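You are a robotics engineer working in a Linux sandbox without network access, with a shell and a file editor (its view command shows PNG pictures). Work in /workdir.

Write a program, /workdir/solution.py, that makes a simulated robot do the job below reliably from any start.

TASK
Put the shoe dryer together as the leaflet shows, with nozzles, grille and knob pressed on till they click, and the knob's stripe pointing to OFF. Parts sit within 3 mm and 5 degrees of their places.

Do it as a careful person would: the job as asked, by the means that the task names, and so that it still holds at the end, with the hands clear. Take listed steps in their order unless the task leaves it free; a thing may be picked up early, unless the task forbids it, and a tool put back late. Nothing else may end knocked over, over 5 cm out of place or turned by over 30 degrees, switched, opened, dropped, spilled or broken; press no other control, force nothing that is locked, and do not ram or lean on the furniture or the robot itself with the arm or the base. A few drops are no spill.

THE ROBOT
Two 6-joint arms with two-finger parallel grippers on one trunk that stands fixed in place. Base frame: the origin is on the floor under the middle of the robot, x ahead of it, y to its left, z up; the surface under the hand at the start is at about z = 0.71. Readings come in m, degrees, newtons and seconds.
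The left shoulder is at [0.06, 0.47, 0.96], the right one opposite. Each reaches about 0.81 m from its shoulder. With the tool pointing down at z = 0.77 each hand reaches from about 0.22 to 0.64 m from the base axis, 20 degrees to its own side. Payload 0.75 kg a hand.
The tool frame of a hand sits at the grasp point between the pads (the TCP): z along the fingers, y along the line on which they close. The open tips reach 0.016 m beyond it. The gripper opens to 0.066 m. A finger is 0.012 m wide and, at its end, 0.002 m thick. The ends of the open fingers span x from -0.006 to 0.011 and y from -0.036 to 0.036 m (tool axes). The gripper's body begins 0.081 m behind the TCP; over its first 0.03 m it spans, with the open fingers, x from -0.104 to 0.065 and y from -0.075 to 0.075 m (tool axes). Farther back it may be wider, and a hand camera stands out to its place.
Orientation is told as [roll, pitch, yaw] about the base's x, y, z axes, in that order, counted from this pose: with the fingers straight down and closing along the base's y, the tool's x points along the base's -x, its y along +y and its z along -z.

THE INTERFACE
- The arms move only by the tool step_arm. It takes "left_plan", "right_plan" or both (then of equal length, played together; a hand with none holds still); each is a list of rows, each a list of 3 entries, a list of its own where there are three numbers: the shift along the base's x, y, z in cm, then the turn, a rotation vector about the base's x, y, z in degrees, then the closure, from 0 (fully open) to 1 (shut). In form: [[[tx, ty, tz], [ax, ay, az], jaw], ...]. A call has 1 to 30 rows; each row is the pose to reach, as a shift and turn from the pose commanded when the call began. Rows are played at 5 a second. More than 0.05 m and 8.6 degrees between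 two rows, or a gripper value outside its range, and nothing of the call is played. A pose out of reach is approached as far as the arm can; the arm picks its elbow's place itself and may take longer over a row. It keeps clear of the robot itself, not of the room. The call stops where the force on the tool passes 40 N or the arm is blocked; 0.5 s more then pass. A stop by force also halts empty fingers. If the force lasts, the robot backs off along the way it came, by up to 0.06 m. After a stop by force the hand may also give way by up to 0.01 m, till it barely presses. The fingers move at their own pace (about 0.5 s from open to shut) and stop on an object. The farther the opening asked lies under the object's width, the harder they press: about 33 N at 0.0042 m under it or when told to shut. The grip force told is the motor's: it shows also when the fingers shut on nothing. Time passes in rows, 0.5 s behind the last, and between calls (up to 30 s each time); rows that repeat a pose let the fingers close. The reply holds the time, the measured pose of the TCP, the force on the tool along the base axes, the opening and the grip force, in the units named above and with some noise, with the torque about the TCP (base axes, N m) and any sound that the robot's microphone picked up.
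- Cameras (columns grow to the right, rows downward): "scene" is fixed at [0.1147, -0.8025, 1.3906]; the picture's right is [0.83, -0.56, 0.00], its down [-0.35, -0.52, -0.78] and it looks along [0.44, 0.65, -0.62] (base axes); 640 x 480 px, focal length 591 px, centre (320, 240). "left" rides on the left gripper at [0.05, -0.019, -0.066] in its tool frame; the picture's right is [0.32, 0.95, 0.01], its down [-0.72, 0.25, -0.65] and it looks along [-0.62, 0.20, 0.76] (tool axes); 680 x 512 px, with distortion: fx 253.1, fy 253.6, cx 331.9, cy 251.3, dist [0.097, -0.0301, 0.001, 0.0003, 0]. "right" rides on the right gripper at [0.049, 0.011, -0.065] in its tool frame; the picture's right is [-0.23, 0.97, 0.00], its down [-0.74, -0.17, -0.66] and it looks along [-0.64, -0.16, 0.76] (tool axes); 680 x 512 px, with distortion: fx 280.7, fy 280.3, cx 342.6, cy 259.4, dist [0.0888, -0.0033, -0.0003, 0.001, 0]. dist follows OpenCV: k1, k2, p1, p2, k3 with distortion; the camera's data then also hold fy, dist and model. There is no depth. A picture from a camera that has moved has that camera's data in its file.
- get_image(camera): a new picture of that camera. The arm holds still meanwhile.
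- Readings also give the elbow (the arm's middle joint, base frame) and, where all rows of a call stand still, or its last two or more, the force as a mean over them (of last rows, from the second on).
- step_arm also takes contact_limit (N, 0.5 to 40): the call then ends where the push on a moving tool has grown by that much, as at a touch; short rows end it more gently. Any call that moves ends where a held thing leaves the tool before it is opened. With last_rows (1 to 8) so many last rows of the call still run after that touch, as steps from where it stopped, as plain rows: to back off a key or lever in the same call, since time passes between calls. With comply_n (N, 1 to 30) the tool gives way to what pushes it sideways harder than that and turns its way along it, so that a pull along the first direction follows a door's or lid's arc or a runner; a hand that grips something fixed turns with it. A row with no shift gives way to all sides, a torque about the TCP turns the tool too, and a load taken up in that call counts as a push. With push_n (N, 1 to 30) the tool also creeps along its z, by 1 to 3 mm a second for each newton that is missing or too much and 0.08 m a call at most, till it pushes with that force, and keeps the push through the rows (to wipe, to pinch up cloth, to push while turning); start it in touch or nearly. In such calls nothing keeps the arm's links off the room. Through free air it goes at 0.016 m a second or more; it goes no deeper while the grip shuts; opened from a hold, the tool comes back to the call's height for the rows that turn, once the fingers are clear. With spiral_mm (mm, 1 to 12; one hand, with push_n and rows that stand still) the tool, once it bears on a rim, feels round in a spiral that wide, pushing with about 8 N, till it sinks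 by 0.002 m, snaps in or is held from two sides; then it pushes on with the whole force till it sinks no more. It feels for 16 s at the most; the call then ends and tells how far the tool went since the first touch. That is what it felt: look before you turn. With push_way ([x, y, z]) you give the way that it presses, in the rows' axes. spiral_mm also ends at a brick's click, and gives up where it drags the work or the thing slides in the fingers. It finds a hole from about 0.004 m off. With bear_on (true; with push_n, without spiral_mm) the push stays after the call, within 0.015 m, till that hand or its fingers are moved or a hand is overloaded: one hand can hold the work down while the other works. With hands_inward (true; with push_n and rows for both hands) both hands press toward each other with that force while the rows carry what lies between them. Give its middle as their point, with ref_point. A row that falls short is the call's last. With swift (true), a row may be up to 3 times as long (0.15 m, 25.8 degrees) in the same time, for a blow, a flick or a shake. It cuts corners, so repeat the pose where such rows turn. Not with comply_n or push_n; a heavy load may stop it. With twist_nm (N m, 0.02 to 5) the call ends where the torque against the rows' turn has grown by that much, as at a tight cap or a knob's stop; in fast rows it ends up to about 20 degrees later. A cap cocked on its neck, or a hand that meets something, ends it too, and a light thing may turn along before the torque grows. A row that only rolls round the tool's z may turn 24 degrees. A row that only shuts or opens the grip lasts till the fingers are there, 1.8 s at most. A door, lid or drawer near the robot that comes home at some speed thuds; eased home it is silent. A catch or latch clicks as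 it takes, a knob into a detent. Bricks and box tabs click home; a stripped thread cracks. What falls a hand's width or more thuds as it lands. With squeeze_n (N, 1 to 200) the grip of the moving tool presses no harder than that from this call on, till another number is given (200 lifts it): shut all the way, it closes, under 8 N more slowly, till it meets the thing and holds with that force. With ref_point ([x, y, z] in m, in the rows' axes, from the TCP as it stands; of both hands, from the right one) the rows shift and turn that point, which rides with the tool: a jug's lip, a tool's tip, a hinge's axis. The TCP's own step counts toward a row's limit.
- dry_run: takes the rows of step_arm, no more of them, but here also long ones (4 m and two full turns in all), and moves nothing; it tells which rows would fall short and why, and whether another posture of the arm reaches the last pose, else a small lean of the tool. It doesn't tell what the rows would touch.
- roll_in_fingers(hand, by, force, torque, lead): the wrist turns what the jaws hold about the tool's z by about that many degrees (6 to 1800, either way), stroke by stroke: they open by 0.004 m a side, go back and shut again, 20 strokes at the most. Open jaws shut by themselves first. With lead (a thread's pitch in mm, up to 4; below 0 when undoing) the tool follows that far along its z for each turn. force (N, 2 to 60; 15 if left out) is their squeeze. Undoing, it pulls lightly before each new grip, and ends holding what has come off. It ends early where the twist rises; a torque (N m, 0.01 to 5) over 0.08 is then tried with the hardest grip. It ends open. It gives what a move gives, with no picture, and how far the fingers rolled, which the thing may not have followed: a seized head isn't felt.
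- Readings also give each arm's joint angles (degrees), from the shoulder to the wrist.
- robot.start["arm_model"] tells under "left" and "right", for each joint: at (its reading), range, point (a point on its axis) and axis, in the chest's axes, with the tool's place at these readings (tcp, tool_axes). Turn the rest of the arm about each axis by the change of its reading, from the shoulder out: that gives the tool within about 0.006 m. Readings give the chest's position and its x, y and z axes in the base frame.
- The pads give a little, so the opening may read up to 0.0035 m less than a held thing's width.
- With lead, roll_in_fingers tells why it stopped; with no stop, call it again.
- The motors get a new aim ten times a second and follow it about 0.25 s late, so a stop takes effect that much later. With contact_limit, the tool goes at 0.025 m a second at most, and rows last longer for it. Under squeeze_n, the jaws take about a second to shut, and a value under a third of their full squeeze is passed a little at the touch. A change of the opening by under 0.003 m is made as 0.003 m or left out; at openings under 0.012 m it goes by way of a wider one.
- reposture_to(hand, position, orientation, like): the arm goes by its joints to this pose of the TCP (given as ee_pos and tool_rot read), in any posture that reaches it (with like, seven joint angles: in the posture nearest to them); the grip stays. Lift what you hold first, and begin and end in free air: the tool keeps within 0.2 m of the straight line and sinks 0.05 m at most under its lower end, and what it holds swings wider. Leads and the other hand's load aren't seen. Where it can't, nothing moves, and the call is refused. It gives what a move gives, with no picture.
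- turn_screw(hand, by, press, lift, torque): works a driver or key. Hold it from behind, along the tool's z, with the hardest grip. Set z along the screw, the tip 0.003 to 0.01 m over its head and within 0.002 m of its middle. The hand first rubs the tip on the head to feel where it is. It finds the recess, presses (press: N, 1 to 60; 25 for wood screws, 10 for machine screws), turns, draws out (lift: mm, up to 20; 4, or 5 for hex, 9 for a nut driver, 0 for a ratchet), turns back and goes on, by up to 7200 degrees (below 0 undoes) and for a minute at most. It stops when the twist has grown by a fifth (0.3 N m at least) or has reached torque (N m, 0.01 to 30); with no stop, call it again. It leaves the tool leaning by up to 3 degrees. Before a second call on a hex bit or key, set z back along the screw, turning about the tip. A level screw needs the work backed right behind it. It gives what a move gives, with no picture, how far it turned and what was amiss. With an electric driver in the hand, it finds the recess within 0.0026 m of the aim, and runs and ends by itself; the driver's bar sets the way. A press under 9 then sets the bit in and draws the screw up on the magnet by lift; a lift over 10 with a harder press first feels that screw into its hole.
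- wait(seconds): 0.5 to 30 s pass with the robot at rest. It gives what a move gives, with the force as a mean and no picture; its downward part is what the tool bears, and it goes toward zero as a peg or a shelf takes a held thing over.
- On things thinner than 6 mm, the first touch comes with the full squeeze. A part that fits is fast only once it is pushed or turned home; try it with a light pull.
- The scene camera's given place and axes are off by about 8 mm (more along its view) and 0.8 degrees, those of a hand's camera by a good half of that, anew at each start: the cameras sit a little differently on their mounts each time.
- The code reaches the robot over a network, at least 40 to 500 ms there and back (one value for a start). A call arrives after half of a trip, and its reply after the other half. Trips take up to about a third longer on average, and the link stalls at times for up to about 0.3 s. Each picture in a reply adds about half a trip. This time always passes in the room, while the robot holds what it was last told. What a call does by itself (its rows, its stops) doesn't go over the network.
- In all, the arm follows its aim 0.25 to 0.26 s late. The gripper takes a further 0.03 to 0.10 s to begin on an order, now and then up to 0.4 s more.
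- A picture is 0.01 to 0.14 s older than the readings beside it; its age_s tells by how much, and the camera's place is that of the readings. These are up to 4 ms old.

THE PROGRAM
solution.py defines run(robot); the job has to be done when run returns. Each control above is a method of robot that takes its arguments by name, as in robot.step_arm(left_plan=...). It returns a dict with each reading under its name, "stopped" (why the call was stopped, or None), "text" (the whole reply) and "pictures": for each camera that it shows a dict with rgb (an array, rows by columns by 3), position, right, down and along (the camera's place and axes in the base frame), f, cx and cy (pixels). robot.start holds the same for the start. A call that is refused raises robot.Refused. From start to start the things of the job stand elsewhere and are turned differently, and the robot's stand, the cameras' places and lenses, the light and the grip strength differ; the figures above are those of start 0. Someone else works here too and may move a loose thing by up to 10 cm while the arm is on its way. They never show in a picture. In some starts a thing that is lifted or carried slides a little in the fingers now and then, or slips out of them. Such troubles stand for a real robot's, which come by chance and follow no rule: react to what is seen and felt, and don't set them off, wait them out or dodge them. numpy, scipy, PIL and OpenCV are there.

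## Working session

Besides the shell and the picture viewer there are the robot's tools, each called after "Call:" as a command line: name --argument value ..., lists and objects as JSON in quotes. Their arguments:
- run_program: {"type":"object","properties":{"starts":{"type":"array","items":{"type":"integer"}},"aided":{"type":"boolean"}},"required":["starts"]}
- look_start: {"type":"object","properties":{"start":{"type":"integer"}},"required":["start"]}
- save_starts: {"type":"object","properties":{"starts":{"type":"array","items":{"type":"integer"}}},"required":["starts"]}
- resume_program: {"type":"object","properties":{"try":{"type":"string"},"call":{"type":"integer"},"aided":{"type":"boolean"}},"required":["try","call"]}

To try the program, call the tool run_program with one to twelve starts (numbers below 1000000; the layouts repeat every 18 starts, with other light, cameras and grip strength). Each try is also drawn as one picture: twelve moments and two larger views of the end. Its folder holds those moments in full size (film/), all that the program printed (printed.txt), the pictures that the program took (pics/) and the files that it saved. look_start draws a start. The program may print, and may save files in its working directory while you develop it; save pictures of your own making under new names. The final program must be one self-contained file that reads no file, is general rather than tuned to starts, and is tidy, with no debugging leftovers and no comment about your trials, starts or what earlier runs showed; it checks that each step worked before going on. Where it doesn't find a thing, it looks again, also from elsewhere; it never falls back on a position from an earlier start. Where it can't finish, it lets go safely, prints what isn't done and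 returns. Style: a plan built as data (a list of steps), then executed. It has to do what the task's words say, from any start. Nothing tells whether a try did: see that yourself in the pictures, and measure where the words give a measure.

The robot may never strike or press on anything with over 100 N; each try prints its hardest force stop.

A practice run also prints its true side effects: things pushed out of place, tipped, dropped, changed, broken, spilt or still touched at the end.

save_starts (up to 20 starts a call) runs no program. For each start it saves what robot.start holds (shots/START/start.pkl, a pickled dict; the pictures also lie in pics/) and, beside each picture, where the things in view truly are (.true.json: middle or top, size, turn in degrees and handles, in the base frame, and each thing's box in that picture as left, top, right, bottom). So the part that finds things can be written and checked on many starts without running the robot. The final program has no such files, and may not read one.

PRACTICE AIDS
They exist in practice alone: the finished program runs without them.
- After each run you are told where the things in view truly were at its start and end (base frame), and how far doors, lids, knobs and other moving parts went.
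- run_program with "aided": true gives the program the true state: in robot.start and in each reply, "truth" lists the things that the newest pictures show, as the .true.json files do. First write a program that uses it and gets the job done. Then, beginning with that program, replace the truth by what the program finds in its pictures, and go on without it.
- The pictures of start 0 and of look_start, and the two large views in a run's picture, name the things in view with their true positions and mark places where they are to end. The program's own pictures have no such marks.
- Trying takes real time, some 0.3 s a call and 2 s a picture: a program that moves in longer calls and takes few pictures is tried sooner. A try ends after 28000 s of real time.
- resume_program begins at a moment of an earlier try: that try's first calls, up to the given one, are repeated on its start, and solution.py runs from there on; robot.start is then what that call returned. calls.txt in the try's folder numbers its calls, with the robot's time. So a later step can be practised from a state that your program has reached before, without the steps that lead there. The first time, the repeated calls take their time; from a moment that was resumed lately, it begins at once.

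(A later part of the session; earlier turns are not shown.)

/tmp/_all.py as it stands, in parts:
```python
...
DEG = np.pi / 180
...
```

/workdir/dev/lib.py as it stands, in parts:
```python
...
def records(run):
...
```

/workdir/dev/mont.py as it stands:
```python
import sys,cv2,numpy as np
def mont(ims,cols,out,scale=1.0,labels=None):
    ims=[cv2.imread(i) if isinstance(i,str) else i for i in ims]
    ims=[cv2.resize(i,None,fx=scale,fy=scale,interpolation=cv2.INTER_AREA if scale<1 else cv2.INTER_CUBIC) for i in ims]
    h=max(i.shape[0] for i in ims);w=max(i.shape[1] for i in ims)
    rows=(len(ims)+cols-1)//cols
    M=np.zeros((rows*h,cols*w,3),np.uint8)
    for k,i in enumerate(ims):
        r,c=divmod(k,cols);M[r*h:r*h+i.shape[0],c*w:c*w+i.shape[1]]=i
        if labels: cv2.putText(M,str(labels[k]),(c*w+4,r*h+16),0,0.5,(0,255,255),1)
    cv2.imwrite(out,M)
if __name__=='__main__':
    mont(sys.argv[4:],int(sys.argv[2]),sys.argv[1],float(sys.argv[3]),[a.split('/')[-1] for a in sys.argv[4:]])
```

```bash
cd /workdir && cat > dev/t_tilt.py <<'E'
from lib import *
allt=[]
for run in sys.argv[1:]:
    R=records(os.path.basename(run));seen={}
    d=None
    for i,(n,kw,r) in enumerate(R):
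        if isinstance(r,dict) and r.get('truth') and n=='get_image':
            for t in r['truth']:
                if t['name']=='shoe dryer': d=t
            for t in r['truth']:
                if d and 'tilt' in t and 'centre' in t and t['name'] in('air nozzle','air pipe'):
                    c=np.array(t['centre'])-d['centre'];yaw=d['yaw']*DEG
                    y=-c[0]*np.sin(yaw)+c[1]*np.cos(yaw);x=c[0]*np.cos(yaw)+c[1]*np.sin(yaw)
                    if c[2]>0.06 and abs(y)<0.13 and abs(x)<0.13:
                        k=int(round((c[1]+0.09)/0.06))
                        seen[t['name'],k]=(t['tilt'],round(c[2]*1000))
    f=lambda n:[seen.get((n,k)) for k in range(4)]
    print(os.path.basename(run),'noz',f('air nozzle'),'pipe',[p and min(p[0],180-p[0]) for p in f('air pipe')])
E
cd dev && python t_tilt.py ../runs/017_* ../runs/014_* ../runs/012_* 2>&1 | cut -c1-300
```

```text
017_start64 noz [(1, 141), (1, 141), (0, 141), (0, 141)] pipe [0, 0, 0, 0]
017_start65 noz [(0, 143), (0, 143), (0, 143), (0, 144)] pipe [0, 0, 0, 0]
017_start66 noz [(0, 140), (0, 140), (0, 140), (0, 140)] pipe [0, 0, 0, 0]
017_start67 noz [(0, 144), (0, 144), (0, 144), (1, 145)] pipe [0, 0, 0, 0]
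017_start68 noz [(4, 140), (1, 140), (0, 140), (0, 140)] pipe [0, 0, 0, 0]
017_start69 noz [(0, 141), (0, 142), (0, 142), (0, 141)] pipe [0, 0, 0, 0]
017_start70 noz [(2, 139), (0, 139), (1, 139), (0, 139)] pipe [0, 0, 0, 0]
017_start71 noz [(1, 140), (2, 140), (1, 140), (0, 140)] pipe [0, 0, 0, 0]
017_start72 noz [(0, 137), (0, 137), (0, 137), (0, 137)] pipe [0, 0, 0, 0]
017_start73 noz [(0, 137), (0, 137), (0, 137), (1, 137)] pipe [0, 0, 0, 0]
017_start74 noz [(0, 135), (0, 135), (1, 135), (1, 135)] pipe [0, 0, 0, 0]
017_start75 noz [(1, 142), (0, 142), (0, 142), (0, 142)] pipe [0, 0, 0, 0]
014_start101 noz [(0, 143), (1, 144), (0, 144), (1, 144)] pipe [0, 0, 0, 0]
014_start102 noz [(1, 140), (0, 140), (1, 140), (0, 140)] pipe [0, 0, 0, 0]
014_start103 noz [(1, 145), (0, 144), (0, 144), (0, 144)] pipe [0, 0, 0, 0]
014_start22 noz [(1, 143), (1, 143), (0, 143), (0, 143)] pipe [0, 0, 0, 0]
014_start25 noz [(0, 136), (0, 136), (0, 136), (0, 136)] pipe [0, 0, 0, 0]
014_start30 noz [(0, 140), (0, 140), (0, 140), (0, 140)] pipe [0, 0, 0, 0]
014_start36 noz [(0, 137), (0, 137), (0, 137), (0, 137)] pipe [0, 0, 0, 0]
014_start38 noz [(0, 135), (0, 135), (0, 135), (0, 135)] pipe [0, 0, 0, 0]
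014_start40 noz [(0, 143), (0, 143), (0, 143), (0, 143)] pipe [0, 0, 0, 0]
014_start46 noz [None, None, (0, 141), (0, 141)] pipe [0, 0, 0, 0]
014_start50 noz [(3, 140), (0, 140), (0, 140), (0, 140)] pipe [0, 0, 0, 0]
014_start53 noz [(0, 140), (0, 140), (4, 140), (0, 140)] pipe [0, 0, 0, 0]
012_start19 noz [(0, 137), (0, 137), (0, 137), (1, 137)] pipe [0, 0, 0, 0]
012_start21 noz [(0, 142), (0, 142), (1, 142), (0, 142)] pipe [0, 0, 0, 0]
012_start23 noz [(0, 140), (1, 140), (0, 140), (1, 140)] pipe [0, 0, 0, 0]
012_start24 noz [(1, 144), (0, 144), (0, 144), (0, 144)] pipe [0, 0, 0, 0]
012_start25 noz [(0, 136), (0, 136), (0, 136), (0, 136)] pipe [0, 0, 0, 0]
012_start26 noz [(0, 143), (0, 144), (1, 143), (0, 143)] pipe [0, 0, 0, 0]
012_start27 noz [(0, 141), (1, 142), (0, 141), (0, 143)] pipe [0, 0, 0, 0]
012_start29 noz [(0, 144), (0, 144), (0, 144), (1, 144)] pipe [0, 0, 0, 0]
012_start30 noz [(0, 140), (0, 140), (0, 140), (0, 140)] pipe [0, 0, 0, 0]
012_start31 noz [(2, 145), (1, 145), (0, 144), (0, 145)] pipe [0, 0, 0, 0]
012_start33 noz [(0, 142), (0, 141), (0, 141), (0, 141)] pipe [0, 0, 0, 0]
012_start34 noz [(2, 139), (0, 139), (0, 139), (0, 139)] pipe [0, 0, 0, 0]
```

```bash
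cd /workdir && grep -n "==== nozzle\|RESULT nozzle" runs/017_start68/log.txt runs/014_start53/log.txt runs/014_start102/log.txt runs/014_start50/log.txt | cut -c1-220
```

```text
runs/017_start68/log.txt:270:477 ==== nozzle right lean 90.00 cost 2.21 seat
runs/017_start68/log.txt:302:535 RESULT nozzle [0.61 2.90 0.08] 0.38 0.44 [1.37 1.07 4.50]
runs/017_start68/log.txt:303:535 ==== nozzle left lean 54.00 cost 1.12 seat
runs/017_start68/log.txt:330:578 RESULT nozzle [0.55 1.25 0.09] 0.43 0.43 [0.56 0.44 0.57]
runs/017_start68/log.txt:331:578 ==== nozzle right lean 60.00 cost 1.38 seat
runs/017_start68/log.txt:354:616 RESULT nozzle [0.95 0.44 0.01] 0.46 0.47 [1.03 0.69 0.03]
runs/017_start68/log.txt:355:616 ==== nozzle left lean 24.00 cost 0.38 seat
runs/017_start68/log.txt:373:649 RESULT nozzle [0.37 1.28 0.14] 0.53 0.54 [0.43 0.98 0.58]
runs/014_start53/log.txt:295:503 ==== nozzle left lean 90.00 cost 2.10 seat
runs/014_start53/log.txt:326:550 RESULT nozzle [0.35 0.12 0.09] 0.51 0.54 [ 0.54 -0.13  0.38]
runs/014_start53/log.txt:327:550 ==== nozzle right lean 78.00 cost 1.62 seat
runs/014_start53/log.txt:349:586 RESULT nozzle [0.91 1.22 0.12] 0.53 0.59 [1.04 1.17 0.65]
runs/014_start53/log.txt:350:586 ==== nozzle right lean 48.00 cost 1.05 seat
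runs/014_start53/log.txt:370:620 RESULT nozzle [0.72 0.03 0.07] 0.62 0.64 [0.81 0.20 0.15]
runs/014_start53/log.txt:371:620 ==== nozzle left lean 30.00 cost 0.73 seat
runs/014_start53/log.txt:395:660 RESULT nozzle [0.87 2.06 0.43] 0.38 0.58 [1.11 1.45 3.24]
runs/014_start102/log.txt:303:530 ==== nozzle right lean 72.00 cost 1.57 seat
runs/014_start102/log.txt:331:574 RESULT nozzle [ 0.98 -0.13  0.24] 0.62 0.63 [ 1.01 -0.21  0.67]
runs/014_start102/log.txt:332:574 ==== nozzle right lean 60.00 cost 1.35 seat
runs/014_start102/log.txt:354:610 RESULT nozzle [0.83 1.08 0.08] 0.55 0.57 [0.87 0.93 0.28]
runs/014_start102/log.txt:355:610 ==== nozzle left lean 60.00 cost 1.46 seat
runs/014_start102/log.txt:376:646 RESULT nozzle [0.67 0.64 0.19] 0.57 0.57 [0.66 0.81 0.61]
runs/014_start102/log.txt:377:646 ==== nozzle left lean 6.00 cost 0.14 seat
runs/014_start102/log.txt:403:686 RESULT nozzle [0.20 0.21 0.14] 0.56 0.56 [0.21 0.17 0.47]
runs/014_start50/log.txt:273:476 ==== nozzle right lean 90.00 cost 2.14 seat
runs/014_start50/log.txt:326:557 RESULT nozzle [1.01 3.86 0.17] 0.43 0.58 [0.85 1.11 3.10]
runs/014_start50/log.txt:327:557 ==== nozzle left lean 60.00 cost 1.24 seat
runs/014_start50/log.txt:348:593 RESULT nozzle [0.31 0.11 0.07] 0.49 0.48 [ 0.39 -0.16  0.30]
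runs/014_start50/log.txt:349:593 ==== nozzle right lean 60.00 cost 1.40 seat
runs/014_start50/log.txt:371:630 RESULT nozzle [0.46 0.19 0.03] 0.51 0.51 [0.52 0.34 0.13]
runs/014_start50/log.txt:372:630 ==== nozzle left lean 24.00 cost 0.38 seat
runs/014_start50/log.txt:392:665 RESULT nozzle [0.51 0.32 0.13] 0.58 0.60 [0.52 0.36 0.53]
```

```bash
cd /workdir && sed -n 270,302p runs/017_start68/log.txt | cut -c1-200; echo; sed -n 371,395p runs/014_start53/log.txt | cut -c1-200; echo; sed -n 305,326p runs/014_start50/log.txt | cut -c1-200
```

```text
477 ==== nozzle right lean 90.00 cost 2.21 seat
482 examined [ 2.07 -2.70 -0.63] 0.33 89.19 0.54 137
482 replanned right 2.17 True
484 seen [ 0.18 -0.76  0.06] 1.15 0.45 99
486 seen [-0.34 -0.13  0.09] 1.00 0.31 126
487 settle [1.43 0.93 0.19] [-0.06  0.30 -0.67  0.13  0.57 -0.17]
488 settle [ 0.52 -0.11 -0.86] [-0.08  0.10  0.03  0.13 -0.24 -0.14]
489 seen [-0.82 -0.12 -0.05] 1.70 0.33 152
490 closed 35.00 36.54
492 inhand [0.56 0.00 9.32] 0.32 0.33 0.22 [0.01 0.19 0.06] 0.30 35.00 
495 dryer 3.28 0.73 85
504 dryer 0.79 0.67 2280
504 review [0.63 0.61 0.66 0.74 0.00 0.52 0.75 0.69 0.71 0.63 0.65 0.65]
509 inhand [0.43 0.14 9.27] 0.31 0.34 0.34 [-0.06 -0.45  0.67] 1.36 34.80 
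510 settle [ 1.22 -0.64 -0.59] [-0.08 -0.04 -0.12 -0.24 -0.38  0.36]
511 settle [ 1.60 -0.12  0.37] [-0.05  0.08 -0.28  0.05 -0.14  0.39]
512 settle [ 0.11 -0.39 -0.66] [-0.05 -0.00 -0.03 -0.21 -0.12  0.23]
513 dip 0 [1.45 0.09 0.74]
514 push 2 [ 1.71  0.23 13.72] [-2.2, -0.9, 4.9] 
515 push 6 [ 2.46  0.51 13.56] [-3.2, -0.1, 10.4] 
517 inhand [-0.24  0.22  8.83] 0.32 0.32 0.33 [-0.00 -0.02  0.03] 0.27 34.80 
518 settle [ 0.33  0.28 -0.43] [ 0.03  0.12 -0.04  0.19  0.01 -0.19]
519 dip 0.40 [ 0.95  0.12 -2.29]
520 push 2 [1.19 0.13 8.37] [-8.5, -2.3, 5.8] 
521 push 4 [ 1.13 -0.12  7.30] [-4.8, -1.2, 6.8] 
522 push 9 [0.58 0.34 4.20] [-4.1, -0.2, 11.4] 
523 push 14 [0.89 1.47 2.62] [-6.6, -2.6, 18.7] 
524 push 18 [1.39 1.47 2.22] [-2.6, -1.3, 19.6] 
525 push 3 [1.73 1.40 2.83] [-3.8, -0.8, 9.3] 
526 push 22 [ 1.66  1.28 -0.27] [-1.4, 0.9, 21.0] snap
527 push 0 [1.52 1.40 0.24] [4.1, 2.3, 0.0] snap
535 dryer 0.70 0.60 676
535 RESULT nozzle [0.61 2.90 0.08] 0.38 0.44 [1.37 1.07 4.50]

620 ==== nozzle left lean 30.00 cost 0.73 seat
625 examined [ 0.21  0.36 -0.29] 0.07 0.69 0.63 101
625 route 5.90 17
627 seen [-0.32 -0.02 -0.06] 0.82 0.51 49
629 seen [ 0.18 -0.05 -0.10] 0.89 0.46 55
630 settle [ 1.07 -0.10 -0.34] [-0.02 -0.01 -0.03 -0.11 -0.22 -0.13]
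631 seen [-0.24 -0.31 -0.00] 0.47 0.38 72
632 closed 35.00 36.57
634 inhand [5.15 0.00 7.28] 0.38 0.42 0.41 [-0.31  0.02  0.02] 0.18 35.00 
637 dryer 0.87 0.65 271
639 inhand [ 5.42 -0.09  7.41] 0.40 0.52 0.42 [ 0.10 -0.75 -3.14] 3.12 35.00 SLID
640 settle [ 0.25  0.15 -0.60] [-0.04  0.10 -0.08  0.04  0.04  0.05]
641 dip 0 [ 1.76 -2.03 -2.56]
642 push 2 [ 1.59 -2.15 10.53] [10.0, -6.9, 12.5] 
643 push 6 [ 2.01 -1.32 10.10] [6.5, -4.6, 13.1] 
645 inhand [ 4.53 -0.11 10.51] 0.51 0.59 0.48 [-0.10  0.51  0.20] 1.13 35.00 
646 settle [-0.21 -0.05 -1.05] [-0.00 -0.15  0.52  0.11 -0.43 -0.40]
647 dip 0.40 [-1.89  0.48 -9.94]
648 push 4 [ 0.39 -2.45  1.59] [9.1, -6.6, 14.4] 
649 push 9 [-0.19 -1.95  1.46] [3.1, -2.0, 14.1] 
650 push 14 [-0.21 -1.80  1.14] [3.3, -3.1, 17.4] 
651 push 18 [-1.36 -0.35 -2.70] [5.7, -4.8, 19.6] snap
652 push 0 [-1.29 -0.19 -0.85] [1.8, -1.6, -1.2] snap
660 dryer 0.75 0.68 805
660 RESULT nozzle [0.87 2.06 0.43] 0.38 0.58 [1.11 1.45 3.24]

529 dip 0.50 [4.24 1.55 0.63]
530 push 2 [ 3.01  0.27 13.68] [-0.3, 0.5, 4.9] 
531 push 6 [ 3.20  0.30 13.41] [-6.3, -1.9, 9.5] 
532 push 11 [ 3.08  0.29 13.21] [-1.1, 0.6, 13.6] 
534 inhand [ 0.47 -0.05  9.96] 0.39 0.37 0.37 [ 0.01 -0.04  0.10] 0.42 34.70 
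535 settle [ 0.97 -0.62 -1.88] [-0.10  0.36 -0.23  0.08  0.07 -0.04]
536 settle [ 0.51 -0.80 -2.22] [-0.10  0.31 -0.21 -0.13  0.05  0.13]
537 settle [ 0.52 -0.79 -2.21] [-0.09  0.25 -0.09 -0.06 -0.03  0.09]
538 settle [ 0.64 -0.71 -1.63] [-0.09  0.25 -0.23 -0.15  0.03  0.15]
539 settle [ 0.67 -0.69 -1.62] [-0.08  0.19 -0.11 -0.08 -0.06  0.04]
540 dip 0.50 [ 0.48 -1.39 -2.76]
541 push 2 [2.18 0.11 9.14] [-8.5, -1.8, 6.3] 
542 push 6 [ 2.36 -0.07  7.85] [-3.7, -0.1, 8.6] 
543 push 4 [ 2.38 -0.07  7.85] [-2.9, -1.0, 8.3] 
544 push 9 [2.30 0.26 5.53] [-8.4, -1.1, 11.9] 
545 push 14 [2.23 2.03 4.47] [-0.1, 0.0, 15.6] 
546 push 18 [2.02 1.93 3.28] [-4.7, 0.9, 19.9] 
547 push 3 [2.81 2.31 3.67] [-1.8, 0.2, 7.8] 
548 push 22 [ 1.72  1.82 -0.06] [2.4, 2.7, 20.5] snap
549 push 0 [1.29 1.94 0.41] [4.0, 1.0, -0.3] snap
557 dryer 1.04 0.64 420
557 RESULT nozzle [1.01 3.86 0.17] 0.43 0.58 [0.85 1.11 3.10]
```

```bash
cd /workdir && cat dev/lib.py | head -70; cat dev/rec.py; cat dev/t_inhand.py
```

```text
import glob,sys,pickle,time
exec(compile(''.join(open(f).read() for f in sorted(glob.glob('/workdir/src/*.py'))),'/tmp/_all.py','exec'))
open('/tmp/_all.py','w').write(''.join(open(f).read() for f in sorted(glob.glob('/workdir/src/*.py'))))
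sys.path.insert(0,'/workdir/dev')
from mont import mont
np.set_printoptions(precision=2,suppress=True,linewidth=200,floatmode='fixed',sign=' ')
class FakeRobot:
    def __init__(s,start): s.start=start
import os,json
def records(run):
    out=[]
    with open(f'/workdir/runs/{run}/rec.pkl','rb') as f:
        while True:
            try: out.append(pickle.load(f))
            except Exception: break
    files=[f for f in sorted(glob.glob(f'/workdir/runs/{run}/pics/*.png'),key=lambda f:int(os.path.basename(f).split('_')[0])) if not os.path.basename(f).startswith('000')]
    k=0
    for name,kw,r in out:
        if name=='get_image' and k<len(files): r['file']=files[k];k+=1
    return out
def picture(kw,r):
    p=dict(r['pictures'][kw['camera']]);p['rgb']=np.ascontiguousarray(cv2.imread(r['file'])[...,::-1]);return p
def layout_run(n): return ('008' if n<6 else '009')+f'_start{n}'
def dataset(n):
    run=layout_run(n) if isinstance(n,int) else n
    R=records(run);arms={h:Arm(FakeRobot(R[0][2]),h) for h in('left','right')}
    f=f'/workdir/runs/{run}/errors.npy'
    if os.path.exists(f):
        for a,e in zip(arms.values(),np.load(f)): a.correct(e)
    V=[];truth={}
    for name,kw,r in R:
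        for t in r.get('truth') or []:
            if not any(k[0]==t['name'] and np.linalg.norm(np.subtract(k[1],t['centre']))<.015 for k in truth): truth[t['name'],tuple(t['centre'])]=t
        if 'time_s' in r:
            for a in arms.values(): a.read(r)
        if name=='get_image': V.append(View(arms[kw['camera']],picture(kw,r)))
    return list(arms.values()),V,list(truth.values())
def commands(R):
    """yield (index, side, arm, aims per row, reply) for step_arm calls"""
    arms={h:Arm(FakeRobot(R[0][2]),h) for h in('left','right')};cmd={}
    for i,(name,kw,r) in enumerate(R):
        if not isinstance(r,dict): continue
        if name=='reposture_to':
            T=shift(*kw['position']);T[:3,:3]=Rotation.from_euler('xyz',kw['orientation'],True).as_matrix();cmd[kw['hand']]=T@turn('y',np.pi);arms[kw['hand']].read(r)
        if name=='step_arm':
            h='left' if 'left_plan' in kw else 'right';a=arms[h];Ts=[]
            if h not in cmd: continue
            for s,t,j in kw[h+'_plan']:
                T=cmd[h].copy();T[:3,3]+=np.array(s)/100;T[:3,:3]=Rotation.from_rotvec(t,True).as_matrix()@T[:3,:3];Ts.append(T)
            cmd[h]=T;a.before=a.q;a.read(r)
            yield i,h,a,a.joints_for(np.array(Ts),True),r
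def zoom(v,P,half,n=300,pts=None,gamma=.75):
    P=np.array(P,float);z=unit(P-v.eye);x=unit(np.cross(z,[0.001,0,1]));y=np.cross(z,x)
    a,b=np.meshgrid(*[np.linspace(-half,half,n)]*2)
    im=cv2.remap(v.rgb[...,::-1].copy(),v.project(P+a[...,None]*x+b[...,None]*y).astype('f4'),None,cv2.INTER_CUBIC)
    im=(255*(im/255)**gamma).astype('u1')
    if pts is not None and len(pts):
        d=pts-v.eye;d=d/(d@z)[:,None]*length(P-v.eye)
        for u,w in zip((d@x/half+1)/2*(n-1),(d@y/half+1)/2*(n-1)):
            if abs(u)<1e4 and abs(w)<1e4: cv2.circle(im,(int(u*8),int(w*8)),6,(0,0,255),-1,cv2.LINE_AA,3)
    return im
def nearest(V,P,k,r=.02):
    P=np.array(P);o=P+np.r_[np.eye(3),-np.eye(3)]*r
    return sorted([v for v in V if v.shows(v.project(o)).all()],key=lambda v:length(v.eye-P))[:k]
def trace(*a): pass
KN={k.name:k for k in(CARTRIDGE,FILTER,KNOB,GRILLE,CUP,PIPE,NOZZLE,BASE)}
def load_room(n):
    run=layout_run(n);R=records(run);arms=[Arm(FakeRobot(R[0][2]),h) for h in('left','right')]
    E,Bs,boards,flat,clutter,cl=pickle.load(open(f'/workdir/runs/{run}/room.pkl','rb'))
    for a,e in zip(arms,E): a.correct(e)

# ---- dev recorder (not part of the final program)
import pickle as _pickle, traceback as _tb, time as _time
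np.set_printoptions(precision=2,suppress=True,linewidth=200,floatmode='fixed')
class _Rec:
    def __init__(s,robot):
        s._r=robot;s.start=robot.start;s.Refused=robot.Refused;s.n=0;s.pics=0;s.last=robot.start
        s._f=open('rec.pkl','wb');s._put('start',{},robot.start)
    def _put(s,name,kw,r):
        if isinstance(r,dict):
            r=dict(r);r['pictures']={c:{k:v for k,v in p.items() if k!='rgb'} for c,p in r.get('pictures',{}).items()}
        _pickle.dump((name,kw,r),s._f);s._f.flush()
    def __getattr__(s,name):
        def f(**kw):
            s.n+=1
            try: r=getattr(s._r,name)(**kw)
            except s.Refused as e: s._put(name,kw,str(e));trace('REFUSED',name,str(e));raise
            s.last=r;s._put(name,kw,r);return r
        return f
def trace(*a):
    with open('log.txt','a') as f: print(_ROBOT.n,*['%.2f'%x if isinstance(x,float) else x for x in a],file=f)
def keep(tag,*a):
    with open('keep.pkl','ab') as f: _pickle.dump((_ROBOT.n,tag,a),f)
_run=run
def run(robot):
    global _ROBOT
    _ROBOT=_Rec(robot)
    try: _run(_ROBOT)
    except Exception: print(_tb.format_exc()[-900:])
    print('cpu %.0f s, calls %d'%(_time.process_time(),_ROBOT.n))
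from lib import *
NM={'cartridge':'scent cartridge','filter':'air filter','grille':'filter grille','drip cup':'drip cup','pipe':'air pipe','nozzle':'air nozzle'}
for run in sys.argv[1:]:
    run=os.path.basename(run);r=Run(run);rows=[]
    slid={int(l.split()[0]) for l in open(f'runs/{run}/log.txt') if 'SLID' in l}
    closed=[int(l.split()[0]) for l in open(f'runs/{run}/log.txt') if ' closed ' in l]
    for c,tag,a in r.K:
        if tag!='inhand' or a[0] not in NM: continue
        arm=r.arms[r.R[c][1]['camera']];j=c
        while 'time_s' not in r.R[j][2]: j-=1
        arm.read(r.R[j][2]);P=arm.tool@a[1]
        T=[t for t in r.R[c][2]['truth'] if t['name']==NM[a[0]]]
        if not T: continue
        t=min(T,key=lambda t:length(t['centre']-P[:3,3]));rows.append((c,a[0],P,np.array(t['centre']),t['tilt']))
    A=np.array([np.r_[x[2][:3,3],1] for x in rows]);B=np.array([x[3] for x in rows]);w=np.ones(len(A))
    for _ in range(5):
        M=np.linalg.lstsq(A*w[:,None],B*w[:,None],rcond=None)[0];E=(A@M-B)*1e3;w=1/np.maximum(1,length(E))
    print(run,'rms',np.sqrt((E**2).mean(0)))
    for x,e in zip(rows,E):
        tl=np.arccos(abs(x[2][2,2]))/DEG;tt=min(x[4],180-x[4])
        if length(e)>1.8 or abs(tl-tt)>2.2 or x[0] in slid: print('   ',x[0],x[1],'+%d'%(x[0]-max(c for c in closed if c<x[0])),e,'tilt %.0f true %d'%(tl,tt),'SLID'*(x[0] in slid))
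```

```bash
cd /workdir && cat > dev/t_hist.py <<'E'
from lib import *
run,a,b=sys.argv[1],int(sys.argv[2]),int(sys.argv[3])
R=records(run)
for i in range(a,b):
    n,kw,r=R[i]
    if isinstance(r,dict):
        print(i,n,r.get('heard',''),[(t['name'][4:7],t['centre'],t['tilt'],t['yaw']) for t in r.get('truth') or [] if t['name']=='air nozzle' and t['centre'][2]>0.85])
E
cd dev && python t_hist.py 017_start68 509 540; python t_hist.py 014_start53 639 662
```

```text
509 get_image  [('noz', [0.525, -0.11, 0.918], 7, -81.0)]
510 step_arm  [('noz', [0.526, -0.11, 0.908], 6, -81.0)]
511 step_arm  [('noz', [0.526, -0.11, 0.91], 6, -81.0)]
512 step_arm  [('noz', [0.524, -0.11, 0.908], 6, -81.0)]
513 step_arm  [('noz', [0.526, -0.11, 0.906], 5, -81.0)]
514 step_arm  [('noz', [0.526, -0.11, 0.906], 5, -81.0)]
515 step_arm  [('noz', [0.526, -0.109, 0.906], 5, -82.0)]
516 step_arm  [('noz', [0.525, -0.109, 0.918], 5, -81.0)]
517 get_image  [('noz', [0.525, -0.109, 0.918], 5, -81.0)]
518 step_arm  [('noz', [0.525, -0.109, 0.909], 5, -81.0)]
519 step_arm  [('noz', [0.525, -0.11, 0.903], 5, -81.0)]
520 step_arm  [('noz', [0.525, -0.11, 0.901], 5, -81.0)]
521 step_arm  [('noz', [0.525, -0.11, 0.9], 5, -81.0)]
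522 step_arm  [('noz', [0.524, -0.109, 0.897], 5, -81.0)]
523 step_arm  [('noz', [0.525, -0.108, 0.896], 5, -81.0)]
524 step_arm  [('noz', [0.525, -0.108, 0.895], 5, -81.0)]
525 step_arm  [('noz', [0.526, -0.108, 0.895], 5, -81.0)]
526 step_arm snap [('noz', [0.525, -0.108, 0.892], 5, -81.0)]
527 step_arm  [('noz', [0.525, -0.108, 0.893], 5, -81.0)]
528 step_arm  [('noz', [0.524, -0.109, 0.892], 5, -82.0)]
529 step_arm  [('noz', [0.524, -0.109, 0.892], 5, -82.0)]
530 step_arm  [('noz', [0.524, -0.109, 0.892], 5, -82.0)]
531 step_arm  [('noz', [0.524, -0.109, 0.892], 5, -82.0)]
532 get_image  [('noz', [0.524, -0.109, 0.892], 5, -82.0)]
533 step_arm  [('noz', [0.524, -0.109, 0.892], 5, -82.0)]
534 step_arm  [('noz', [0.524, -0.109, 0.892], 5, -82.0)]
535 get_image  [('noz', [0.524, -0.109, 0.892], 5, -82.0)]
536 step_arm  [('noz', [0.524, -0.109, 0.892], 5, -82.0)]
537 step_arm  [('noz', [0.524, -0.109, 0.892], 5, -82.0)]
538 get_image  [('noz', [0.524, -0.109, 0.892], 5, -82.0)]
539 step_arm  [('noz', [0.524, -0.109, 0.892], 5, -82.0)]
639 get_image  [('noz', [0.494, 0.073, 0.892], 0, 87.0), ('noz', [0.502, 0.015, 0.918], 0, 34.0), ('noz', [0.508, -0.046, 0.892], 0, 167.0), ('noz', [0.514, -0.105, 0.892], 0, -88.0)]
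640 step_arm  [('noz', [0.494, 0.073, 0.892], 0, 87.0), ('noz', [0.502, 0.015, 0.911], 3, 34.0), ('noz', [0.508, -0.046, 0.892], 0, 167.0), ('noz', [0.514, -0.105, 0.892], 0, -88.0)]
641 step_arm  [('noz', [0.494, 0.073, 0.892], 0, 87.0), ('noz', [0.503, 0.013, 0.906], 3, 34.0), ('noz', [0.508, -0.046, 0.892], 0, 167.0), ('noz', [0.514, -0.105, 0.892], 0, -88.0)]
642 step_arm  [('noz', [0.494, 0.073, 0.892], 0, 87.0), ('noz', [0.503, 0.013, 0.906], 2, 34.0), ('noz', [0.508, -0.046, 0.892], 0, 167.0), ('noz', [0.514, -0.105, 0.892], 0, -88.0)]
643 step_arm  [('noz', [0.494, 0.073, 0.892], 0, 87.0), ('noz', [0.503, 0.014, 0.905], 1, 34.0), ('noz', [0.508, -0.046, 0.892], 0, 167.0), ('noz', [0.514, -0.105, 0.892], 0, -88.0)]
644 step_arm  [('noz', [0.494, 0.073, 0.892], 0, 87.0), ('noz', [0.5, 0.016, 0.918], 2, 34.0), ('noz', [0.508, -0.046, 0.892], 0, 167.0), ('noz', [0.514, -0.105, 0.892], 0, -88.0)]
645 get_image  [('noz', [0.494, 0.073, 0.892], 0, 87.0), ('noz', [0.5, 0.016, 0.918], 2, 34.0), ('noz', [0.508, -0.046, 0.892], 0, 167.0), ('noz', [0.514, -0.105, 0.892], 0, -88.0)]
646 step_arm  [('noz', [0.494, 0.073, 0.892], 0, 87.0), ('noz', [0.501, 0.015, 0.911], 2, 34.0), ('noz', [0.508, -0.046, 0.892], 0, 167.0), ('noz', [0.514, -0.105, 0.892], 0, -88.0)]
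647 step_arm  [('noz', [0.494, 0.073, 0.892], 0, 87.0), ('noz', [0.5, 0.015, 0.898], 3, 34.0), ('noz', [0.508, -0.046, 0.892], 0, 167.0), ('noz', [0.514, -0.105, 0.892], 0, -88.0)]
648 step_arm  [('noz', [0.494, 0.073, 0.892], 0, 87.0), ('noz', [0.502, 0.013, 0.897], 2, 34.0), ('noz', [0.508, -0.046, 0.892], 0, 167.0), ('noz', [0.514, -0.105, 0.892], 0, -88.0)]
649 step_arm  [('noz', [0.494, 0.073, 0.892], 0, 87.0), ('noz', [0.501, 0.013, 0.897], 2, 34.0), ('noz', [0.508, -0.046, 0.892], 0, 167.0), ('noz', [0.514, -0.105, 0.892], 0, -88.0)]
650 step_arm  [('noz', [0.494, 0.073, 0.892], 0, 87.0), ('noz', [0.501, 0.013, 0.896], 2, 34.0), ('noz', [0.508, -0.046, 0.892], 0, 167.0), ('noz', [0.514, -0.105, 0.892], 0, -88.0)]
651 step_arm snap [('noz', [0.494, 0.073, 0.892], 0, 87.0), ('noz', [0.5, 0.014, 0.893], 3, 34.0), ('noz', [0.508, -0.046, 0.892], 0, 167.0), ('noz', [0.514, -0.105, 0.892], 0, -88.0)]
652 step_arm  [('noz', [0.494, 0.073, 0.892], 0, 87.0), ('noz', [0.5, 0.015, 0.894], 2, 34.0), ('noz', [0.508, -0.046, 0.892], 0, 167.0), ('noz', [0.514, -0.105, 0.892], 0, -88.0)]
653 step_arm  [('noz', [0.494, 0.073, 0.892], 0, 87.0), ('noz', [0.502, 0.013, 0.892], 4, 34.0), ('noz', [0.508, -0.046, 0.892], 0, 167.0), ('noz', [0.514, -0.105, 0.892], 0, -88.0)]
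654 step_arm  [('noz', [0.494, 0.073, 0.892], 0, 87.0), ('noz', [0.502, 0.013, 0.892], 4, 34.0), ('noz', [0.508, -0.046, 0.892], 0, 167.0), ('noz', [0.514, -0.105, 0.892], 0, -88.0)]
655 step_arm  [('noz', [0.494, 0.073, 0.892], 0, 87.0), ('noz', [0.502, 0.013, 0.892], 4, 34.0), ('noz', [0.508, -0.046, 0.892], 0, 167.0), ('noz', [0.514, -0.105, 0.892], 0, -88.0)]
656 step_arm  [('noz', [0.494, 0.073, 0.892], 0, 87.0), ('noz', [0.502, 0.013, 0.892], 4, 34.0), ('noz', [0.508, -0.046, 0.892], 0, 167.0), ('noz', [0.514, -0.105, 0.892], 0, -88.0)]
657 get_image  [('noz', [0.494, 0.073, 0.892], 0, 87.0), ('noz', [0.502, 0.013, 0.892], 4, 34.0), ('noz', [0.508, -0.046, 0.892], 0, 167.0), ('noz', [0.514, -0.105, 0.892], 0, -88.0)]
658 step_arm  [('noz', [0.494, 0.073, 0.892], 0, 87.0), ('noz', [0.502, 0.013, 0.892], 4, 34.0), ('noz', [0.508, -0.046, 0.892], 0, 167.0), ('noz', [0.514, -0.105, 0.892], 0, -88.0)]
659 step_arm  [('noz', [0.494, 0.073, 0.892], 0, 87.0), ('noz', [0.502, 0.013, 0.892], 4, 34.0), ('noz', [0.508, -0.046, 0.892], 0, 167.0), ('noz', [0.514, -0.105, 0.892], 0, -88.0)]
660 get_image  [('noz', [0.494, 0.073, 0.892], 0, 87.0), ('noz', [0.502, 0.013, 0.892], 4, 34.0), ('noz', [0.508, -0.046, 0.892], 0, 167.0), ('noz', [0.514, -0.105, 0.892], 0, -88.0)]
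661 step_arm  [('noz', [0.494, 0.073, 0.892], 0, 87.0), ('noz', [0.502, 0.013, 0.892], 4, 34.0), ('noz', [0.508, -0.046, 0.892], 0, 167.0), ('noz', [0.514, -0.105, 0.892], 0, -88.0)]
```

```bash
cd /workdir && cat src/d_shape.py; sed -n 70,120p dev/lib.py
```

```text
# ---------------------------------------------------------------- shapes

CORNERS = np.array([[1, 1], [-1, 1], [-1, -1], [1, -1], [1, 1]])


class Solid:
    """A profile (r, z) swept round an upright axis, or round a rectangle with half sides `core`.

    The profile climbs the outer wall first; `rims` are its corners that show as edges.  In mm."""

    CELL, BORDER = 0.25 * MM, 40

    def __init__(self, profile, rims=(), core=None, at=(0, 0, 0)):
        profile = np.array(profile) * MM
        self.rims, self.at = np.array(rims) * MM, np.array(at) * MM
        self.core = None if core is None else np.array(core) * MM
        self.wall = profile[:profile[:, 1].argmax() + 1]
        low, high = profile.min(0), profile.max(0)
        self.middle = self.at + UP * (low[1] + high[1]) / 2
        self.bound = np.hypot(high[0] if core is None else length(self.core + high[0]), (high[1] - low[1]) / 2)
        self.origin = np.array([0, low[1] - self.BORDER * self.CELL])
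        self.cells = ((high - self.origin) / self.CELL).astype(int) + self.BORDER
        inside = np.zeros(self.cells[::-1] + 1, "u1")
        cv2.fillPoly(inside, [np.round((profile - self.origin) / self.CELL).astype("i4")], 1)
        self.field = (self.CELL * (ndimage.distance_transform_edt(1 - inside)
                                   - ndimage.distance_transform_edt(inside))).astype("f4")

    def shifted(self, offset):
        twin = copy.copy(self)
        twin.at, twin.middle = self.at + offset, self.middle + offset
        return twin

    def distance(self, points):
        """Signed distance of points from the surface."""
        p = points - self.at
        r = length(p[..., :2]) if self.core is None else np.maximum(np.abs(p[..., :2]) - self.core, 0).max(-1)
        cells = (np.stack([r, p[..., 2]], -1) - self.origin) / self.CELL
        within = np.clip(cells, 0, self.cells)
        return sample(self.field, within) + length(cells - within) * self.CELL

    def hides(self, points, eye):
        """Which points the solid hides from an eye."""
        way, offset = unit(eye - points), self.middle - points
        nearest = (offset * way).sum(-1)
        chord = np.sqrt(np.maximum(self.bound ** 2 + nearest ** 2 - length(offset) ** 2, 0))
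        begin, end = np.maximum(nearest - chord, MM), np.minimum(nearest + chord, length(eye - points))
        hidden = end > begin
        if hidden.any():
            steps = begin[hidden, None] + (end - begin)[hidden, None] * np.linspace(0, 1, 32) ** 1.4
            depth = self.distance(points[hidden, None] + steps[..., None] * way[hidden, None])
            hidden[hidden] = depth.min(1) < -0.6 * MM
        return hidden

    def edges(self, eye, spacing):
        """Points and directions along the rims and along the wall's outline, seen from an eye."""
        lines = []
        for r, z in self.rims:
            if self.core is None:
                angles = np.linspace(0, 2 * np.pi, 49)
                lines.append(np.c_[r * np.cos(angles), r * np.sin(angles), np.full(49, z)])
            else:
                lines.append(np.c_[CORNERS * (self.core + r), np.full(5, z)])
        if self.core is None:
            r, z = resampled(self.wall, 4 * len(self.wall) - 3).T
            x, y, height = eye - self.at
            cosine = (r + np.gradient(r, z) * (height - z)) / (np.hypot(x, y) + 1e-9)
            r, z, cosine = (value[np.abs(cosine) < 1] for value in (r, z, cosine))
            for side in (-1, 1) if len(r) > 1 else ():
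                angles = np.arctan2(y, x) + side * np.arccos(cosine)
                lines.append(np.c_[r * np.cos(angles), r * np.sin(angles), z])
        else:
            lines += [np.c_[sign * (self.core + self.wall[:, :1]), self.wall[:, 1]] for sign in CORNERS[:4]]
        starts = np.vstack([line[:-1] for line in lines])
        steps = np.vstack([np.diff(line, axis=0) for line in lines])
        spans = length(np.cross(steps, unit(self.at + starts + steps / 2 - eye))) + 1e-9
        ends = np.cumsum(spans)
        marks = np.arange(spacing / 2, ends[-1], spacing)
        k = np.searchsorted(ends, marks)
        return self.at + starts[k] + steps[k] * (1 - (ends[k] - marks) / spans[k])[:, None], unit(steps[k])


@dataclass(eq=False)
class Kind:
    """A kind of thing; a part's own frame lies at its middle, with z up as assembled."""
    name: str
    solids: list
    tint: tuple = None          # hue and least saturation (0: more than wood's); None for grey
    two_ended: bool = False     # fits either way up
    is_part: bool = True

    @property
    def half(self):
        """Half of its size along its own axes."""
        solid = self.solids[0]
        core = np.zeros(2) if solid.core is None else solid.core
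        return np.r_[core + solid.wall[:, 0].max(), np.ptp(solid.wall[:, 1]) / 2]

    @property
    def is_round(self):
        return self.solids[0].core is None


def part_kind(name, profile, rims, core=None, **traits):
    height = max(z for _, z in profile)
    return Kind(name, [Solid(profile, rims, core, (0, 0, -height / 2))], **traits)


CARTRIDGE = part_kind("cartridge", [(7.4, 0), (7.4, 38.2), (0, 38.2), (0, 0)], [(7.4, 0.3), (7.4, 37.9)],
                      core=(0, 6.7), tint=(121 * DEG, 0.16), two_ended=True)
FILTER = part_kind("filter", [(20.05, 0), (20.05, 18.1), (0, 18.1), (0, 0)], [(19.7, 0.2), (19.7, 17.9)],
                   tint=(240 * DEG, 0.17), two_ended=True)
KNOB = part_kind("knob", [(15.3, 0), (15.3, 18.1), (14.3, 19.1), (0, 19.1), (0, 11), (4, 11), (4, 0)],
                 [(15.2, 0.2), (14.4, 19.1), (4.2, 0)])
STRIPE = Solid([(1.5, -1), (1.5, 0), (0, 0), (0, -1)], [(1.5, 0)], (4.55, 0), (7.6, 0, 10.1))
KNOB.solids.append(STRIPE)
GRILLE = part_kind("grille", [(27.9, 0), (27.9, 22), (0, 22), (0, 19), (24.8, 19), (24.8, 0)],
                   [(27.9, 0.2), (27.8, 21.9), (21.1, 21.7), (16.2, 22), (13.4, 21.9), (7.8, 22)])
CUP = part_kind("drip cup", [(26.8, 0), (26.8, 17.2), (24.1, 17.2), (24.1, 4), (18.2, 4), (18.2, 0)],
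                [(26.6, 0.2), (26.7, 17.1), (24.1, 17), (18.1, 1.7)])
PIPE = part_kind("pipe", [(13.3, 0), (13.3, 114.8), (10.3, 114.8), (10.3, 0)],
                 [(13.3, 1.3), (13.3, 113.5), (10.3, 114.8), (10.3, 0)], tint=(200 * DEG, 0.14))
NOZZLE = part_kind("nozzle", [(18.2, 0), (18.2, 29), (17.3, 34), (14.9, 40), (12.4, 43.4), (9, 46), (0, 46),
                              (0, 14), (13.7, 14), (13.7, 0)],
                   [(18.2, 0), (8.9, 46), (13.7, 2)], tint=(75 * DEG, 0))

# The base's own frame lies in the middle of its deck, with x toward the sockets.
SOCKETS = [(38.5, y, 0) for y in (-89.05, -29.7, 29.7, 89.05)]
WELL, SHAFT, SLOT = (-38.1, 71.7, 0), (-42.95, -71.8, 0), (-38.1, 0, 0)
DECK_HEIGHT = 55 * MM
BASE = Kind("base", [
    Solid([(76.6, -55), (76.6, -4), (73, 0), (0, 0), (0, -55)], core=(0, 43)),
    Solid([(24.4, 0), (24.4, 9.7), (21.8, 10), (20.6, 8.5), (20.6, 0)],
          [(24.4, 9.7), (20.6, 8.5), (17.1, 0.5)], at=WELL),
    Solid([(3.8, 0), (3.8, 9), (2.6, 10), (0, 10), (0, 0)], [(3.8, 0.2)], at=SHAFT),
    Solid([(12.2, 0), (12.2, 13.4), (9.3, 13.8), (8.1, 12.2), (8.1, 0)],
          [(12.2, 13.4), (8.1, 12.2)], (0, 6.65), SLOT),
    *(Solid([(17.8, 0), (17.8, 27.4), (16, 28.8), (13.7, 26), (13.7, 0)],
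            [(17.85, 27.4), (13.65, 26), (11.4, 0.6)], at=at) for at in SOCKETS)], is_part=False)


@dataclass(eq=False)
class Body:
    """One thing in the room."""
    kind: Kind
    pose: np.ndarray
    scale: float
    shown: int = 0              # how many edge points the last fit looked for
    match: float = 0.0          # the share of them that it found
    seat: "Seat" = None         # where it sits on the base
    lost: bool = False          # it is no longer at its pose
    doubts: int = 0             # how often it has seemed so in this place

    @property
    def centre(self):
        return self.pose[:3, 3]

    @property
    def half(self):
        return self.kind.half * self.scale

    def moved_to(self, pose):
        return Body(self.kind, pose, self.scale)

    def lose(self):
        self.seat, self.lost, self.doubts = None, True, self.doubts + 1

    def doubt(self, seen, least=0.17, patience=1):
        """Count as lost if a fit hardly finds its edges, unless searches have belied that so often."""
        if seen.shown >= 35 and seen.match < least and self.doubts < patience:
            trace("LOST", self.kind.name, self.centre * 100, seen.match, seen.shown)  # DEV
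            self.lose()

    def depth(self):
        """How far its lowest point lies under its middle."""
        up = np.abs(self.pose[2, :3])
        return self.half @ ([length(up[:2]), 0, up[2]] if self.kind.is_round else up)

    def distance(self, points):
        local = to_local(self.pose, points) / self.scale
        return self.scale * np.min([solid.distance(local) for solid in self.kind.solids], 0)

    def hides(self, points, eye):
        local, eye = (to_local(self.pose, p) / self.scale for p in (points, eye))
        return np.any([solid.hides(local, eye) for solid in self.kind.solids], 0)

    def edges(self, view, others):
        """Points and directions of the edges that a picture should show."""
        eye = to_local(self.pose, view.eye) / self.scale
        spacing = max(1.3 * MM, 0.014 * length(eye)) * (1 if self.kind.is_part else 1.5)
        found = [solid.edges(eye, spacing) for solid in self.kind.solids if len(solid.rims)]
        points = to_world(self.pose, self.scale * np.vstack([f[0] for f in found]))
        ways = np.vstack([f[1] for f in found]) @ self.pose[:3, :3].T
        seen = view.shows(view.project(points))
        sight = self.centre - view.eye
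        for body in [self, *others]:
            offset = body.centre - view.eye
            aside = length(offset - sight * np.clip(offset @ sight / (sight @ sight), 0, 1))
            if aside < length(body.half) + length(self.half) and seen.any():
                seen[seen] = ~body.hides(points[seen], view.eye)
        return points[seen], ways[seen]


# ---------------------------------------------------------------- fitting shapes to pictures

PIXEL = 1 / 300     # the angle in which edge offsets are counted


def edge_evidence(body, view, others, reach):
    """Scan a picture across the edges of a body, `reach` pixels to either side.

    Gives the edge points, by how many pixels each moves as it is shifted, and the edges met:
    on which scan, at what offset, and how convincing."""
    points, ways = body.edges(view, others)
    rays = unit(points - view.eye)
    grain = np.maximum(PIXEL * length(points - view.eye), 0.1 * MM * reach)[:, None]
    across = unit(np.cross(rays, ways))
    offsets = np.arange(-reach - 3, reach + 3.1, 0.6)
    middle = view.project(points)
    step, along = (view.project(points + grain * way) - middle for way in (across, np.cross(across, rays)))
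    scan = middle[:, None] + offsets[:, None] * step[:, None]
    colours = sample(view.rgb, scan + np.array([-1, 0, 1])[:, None, None, None] * along[:, None]).mean(0, dtype="f4")
    slope = length(ndimage.gaussian_filter1d(colours, 1.0, axis=1, order=1))
    peaks = (slope == ndimage.maximum_filter1d(slope, 3)) & (slope > 0.4 * ndimage.maximum_filter1d(slope, 11))
    scans, at = np.nonzero((peaks & view.shows(scan))[:, 4:-4])
    at += 4
    before, top, after = (slope[scans, at + k] for k in (-1, 0, 1))
    offset = offsets[at] + 0.3 * (after - before) / (2 * top - before - after + 1e-6)
    contrast = top / (colours[scans, at].mean(-1) + 40)
    strength = contrast ** 2 / (contrast ** 2 + (0.04 if body.kind.is_part else 0.025) ** 2)
    if body.kind.is_part:
        behind, ahead = (view.likeness(colours[scans, at + k], body.kind.tint) for k in (-4, 4))
        spread = across @ np.vstack([rays, unit(body.centre - view.eye)]).T / PIXEL
        outward = (spread.max(1) < 1).astype(int) - (spread.min(1) > -1)
        drop = np.clip(2 * outward[scans] * (behind - ahead) + (0.2 if body.kind.tint else 1), 0, 1)
        strength *= 0.1 + 0.9 * np.sqrt(np.maximum(behind, ahead)) * np.where(outward[scans], drop, 1)
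    return points, across / grain, scans, offset, strength


def fit(body, views, leeway, others=(), axes=np.eye(3), reaches=(10, 5, 3)):
    """A copy of a body, moved until its edges lie on those in the pictures.

    `leeway` tells how far it may be off: along the axes (mm), about them (degrees) and in size (%)."""
    others = [other for other in others if other is not body]
    body = body.moved_to(body.pose)
    prior = np.diag(1 / (np.array(leeway) * ([MM] * 3 + [DEG] * 3 + [0.01]) + 1e-6) ** 2)
    total = np.zeros(7)
    for reach in reaches:
        if body.kind is KNOB and reach < 6:
            body.pose = body.pose @ turn("z", stripe_angle(body, views))
        points, gains, scans, offsets, strengths = zip(*(edge_evidence(body, v, others, reach) for v in views))
        firsts = np.cumsum([0, *map(len, points)])
        scans = np.concatenate([scan + first for scan, first in zip(scans, firsts)])
        points, gains, offsets, strengths = map(np.concatenate, (points, gains, offsets, strengths))
        levers = points - body.centre
        slopes = np.c_[gains @ axes, np.cross(levers, gains) @ axes, (gains * levers).sum(1)]
        change = np.zeros(7)
        for blur in np.geomspace(0.5 * reach, max(0.7, 0.15 * reach), 10):
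            pull = strengths * np.exp(-0.5 * ((offsets - (slopes @ change)[scans]) / blur) ** 2)
            found = np.bincount(scans, pull, len(points))
            weight = 0.3 / (found + 0.25) / max(1, blur)
            change = np.linalg.solve((slopes.T * weight * found) @ slopes + prior,
                                     slopes.T @ (weight * np.bincount(scans, pull * offsets, len(points)))
                                     - prior @ total)
        total += change
        body.pose = (shift(*body.centre) @ nudge(np.r_[axes @ change[:3], axes @ change[3:6]])
                     @ shift(*-body.centre) @ body.pose)
        body.scale *= 1 + change[6]
    if body.kind is KNOB:
        body.pose = body.pose @ turn("z", stripe_slant(body, views))
    body.shown, body.match = len(points), np.minimum(found, 1).sum() / (len(points) + 8)
    return body


def best_fit(body, poses, views, leeway, others=(), **manner):
    """The best of the fits of a body that begin at several poses."""
    others = [other for other in others if other is not body]
    return max((fit(body.moved_to(pose), views, leeway, others, **manner) for pose in poses),
               key=lambda trial: trial.match)


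def likelier(expected, other):
    """Of two fits the expected one, unless the other is clearly better."""
    return other if other.match > expected.match + 0.1 else expected


def stripe_angle(knob, views):
    """By how much the bright stripe on the knob's top lies off the knob's x axis."""
    angles = np.arange(-180, 180, 2) * DEG
    spokes = turn("z", angles)[:, None, :3, 0] * np.linspace(6, 13, 8)[:, None] * MM + STRIPE.at * UP
    glow = np.zeros(len(angles))
    for view in views:
        if to_local(knob.pose, view.eye)[2] > 0.02:
            pixels = view.project(to_world(knob.pose, spokes * knob.scale))
            level = np.median(sample(view.rgb, pixels).min(-1), 1)
            glow += np.maximum(level - ndimage.grey_opening(level, 25, mode="wrap"), 0)
    glow = ndimage.gaussian_filter1d(glow, 4, mode="wrap")
    return angles[glow.argmax()] if glow.max() > 8 else 0.0


def stripe_slant(knob, views):
    """The same angle once it is small, told finely by the run of the stripe's middle line."""
    x, y = np.mgrid[3:12.1:0.5, -4.5:4.51:0.1]
    grid = to_world(knob.pose, (np.stack([x, y, 0 * x], -1) * MM + STRIPE.at * UP) * knob.scale)
    total, weight = 0.0, 1 / (6 * DEG) ** 2
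    for view in views:
        pixels = view.project(grid)
        level = sample(view.rgb, pixels).mean(-1)
        low, high = np.percentile(level, (35, 88), axis=1, keepdims=True)
        if to_local(knob.pose, view.eye)[2] > 0.03 and view.shows(pixels).all() and (high - low).min() > 12:
            bright = np.clip(2 * (level - low) / (high - low) - 0.5, 0, 1)
            line, scatter = np.polyfit(x[:, 0], (bright * y).sum(1) / bright.sum(1), 1, full=True)[:2]
            doubt = (4 * DEG * length(view.eye - knob.centre)) ** 2 + 0.02 * scatter[0]
            total, weight = total + line[0] / doubt, weight + 1 / doubt
    return total / weight


    for a,e in zip(arms,E): a.correct(e)
    Bs=[Body(KN[k],p,s) for k,p,s in Bs];room=Room(Bs[0]);room.parts=Bs[1:];room.boards,room.flat,room.clutter=boards,flat,clutter
    return arms,room
def kept(run):
    out=[]
    with open(f'/workdir/runs/{run}/keep.pkl','rb') as f:
        while True:
            try: out.append(pickle.load(f))
            except Exception: break
    return out
class Run:
    """views by call number, with the run's own calibration"""
    def __init__(s,run):
        s.R=records(run);s.K=kept(run);s.arms={h:Arm(FakeRobot(s.R[0][2]),h) for h in('left','right')}
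        E,Bs=[k for k in s.K if k[1]=='room'][0][2][:2]
        for a,e in zip(s.arms.values(),E): a.correct(e)
        s.bodies=[Body(KN[k],p,sc) for k,p,sc in Bs];s.base=s.bodies[0]
        s.pics=[i for i,(n,kw,r) in enumerate(s.R) if n=='get_image']
        V=[s.view(i) for i in s.pics[:26]]
        for a in s.arms.values(): balance_colours(a,V)
    def view(s,i):
        j=i
        while not(isinstance(s.R[j][2],dict) and 'time_s' in s.R[j][2]): j-=1
        n,kw,r=s.R[i];a=s.arms[kw['camera']];a.read(s.R[j][2]);v=View(a,picture(kw,r));v.call=i;return v
    def views(s,a,b): return [s.view(i) for i in s.pics if a<=i<=b]
def inhand(r,c):
    a=[k[2] for k in r.K if k[0]==c and k[1]=='inhand'][0];v=r.view(c);return v,Body(KN[a[0]],v.tool@a[1],a[2])
```

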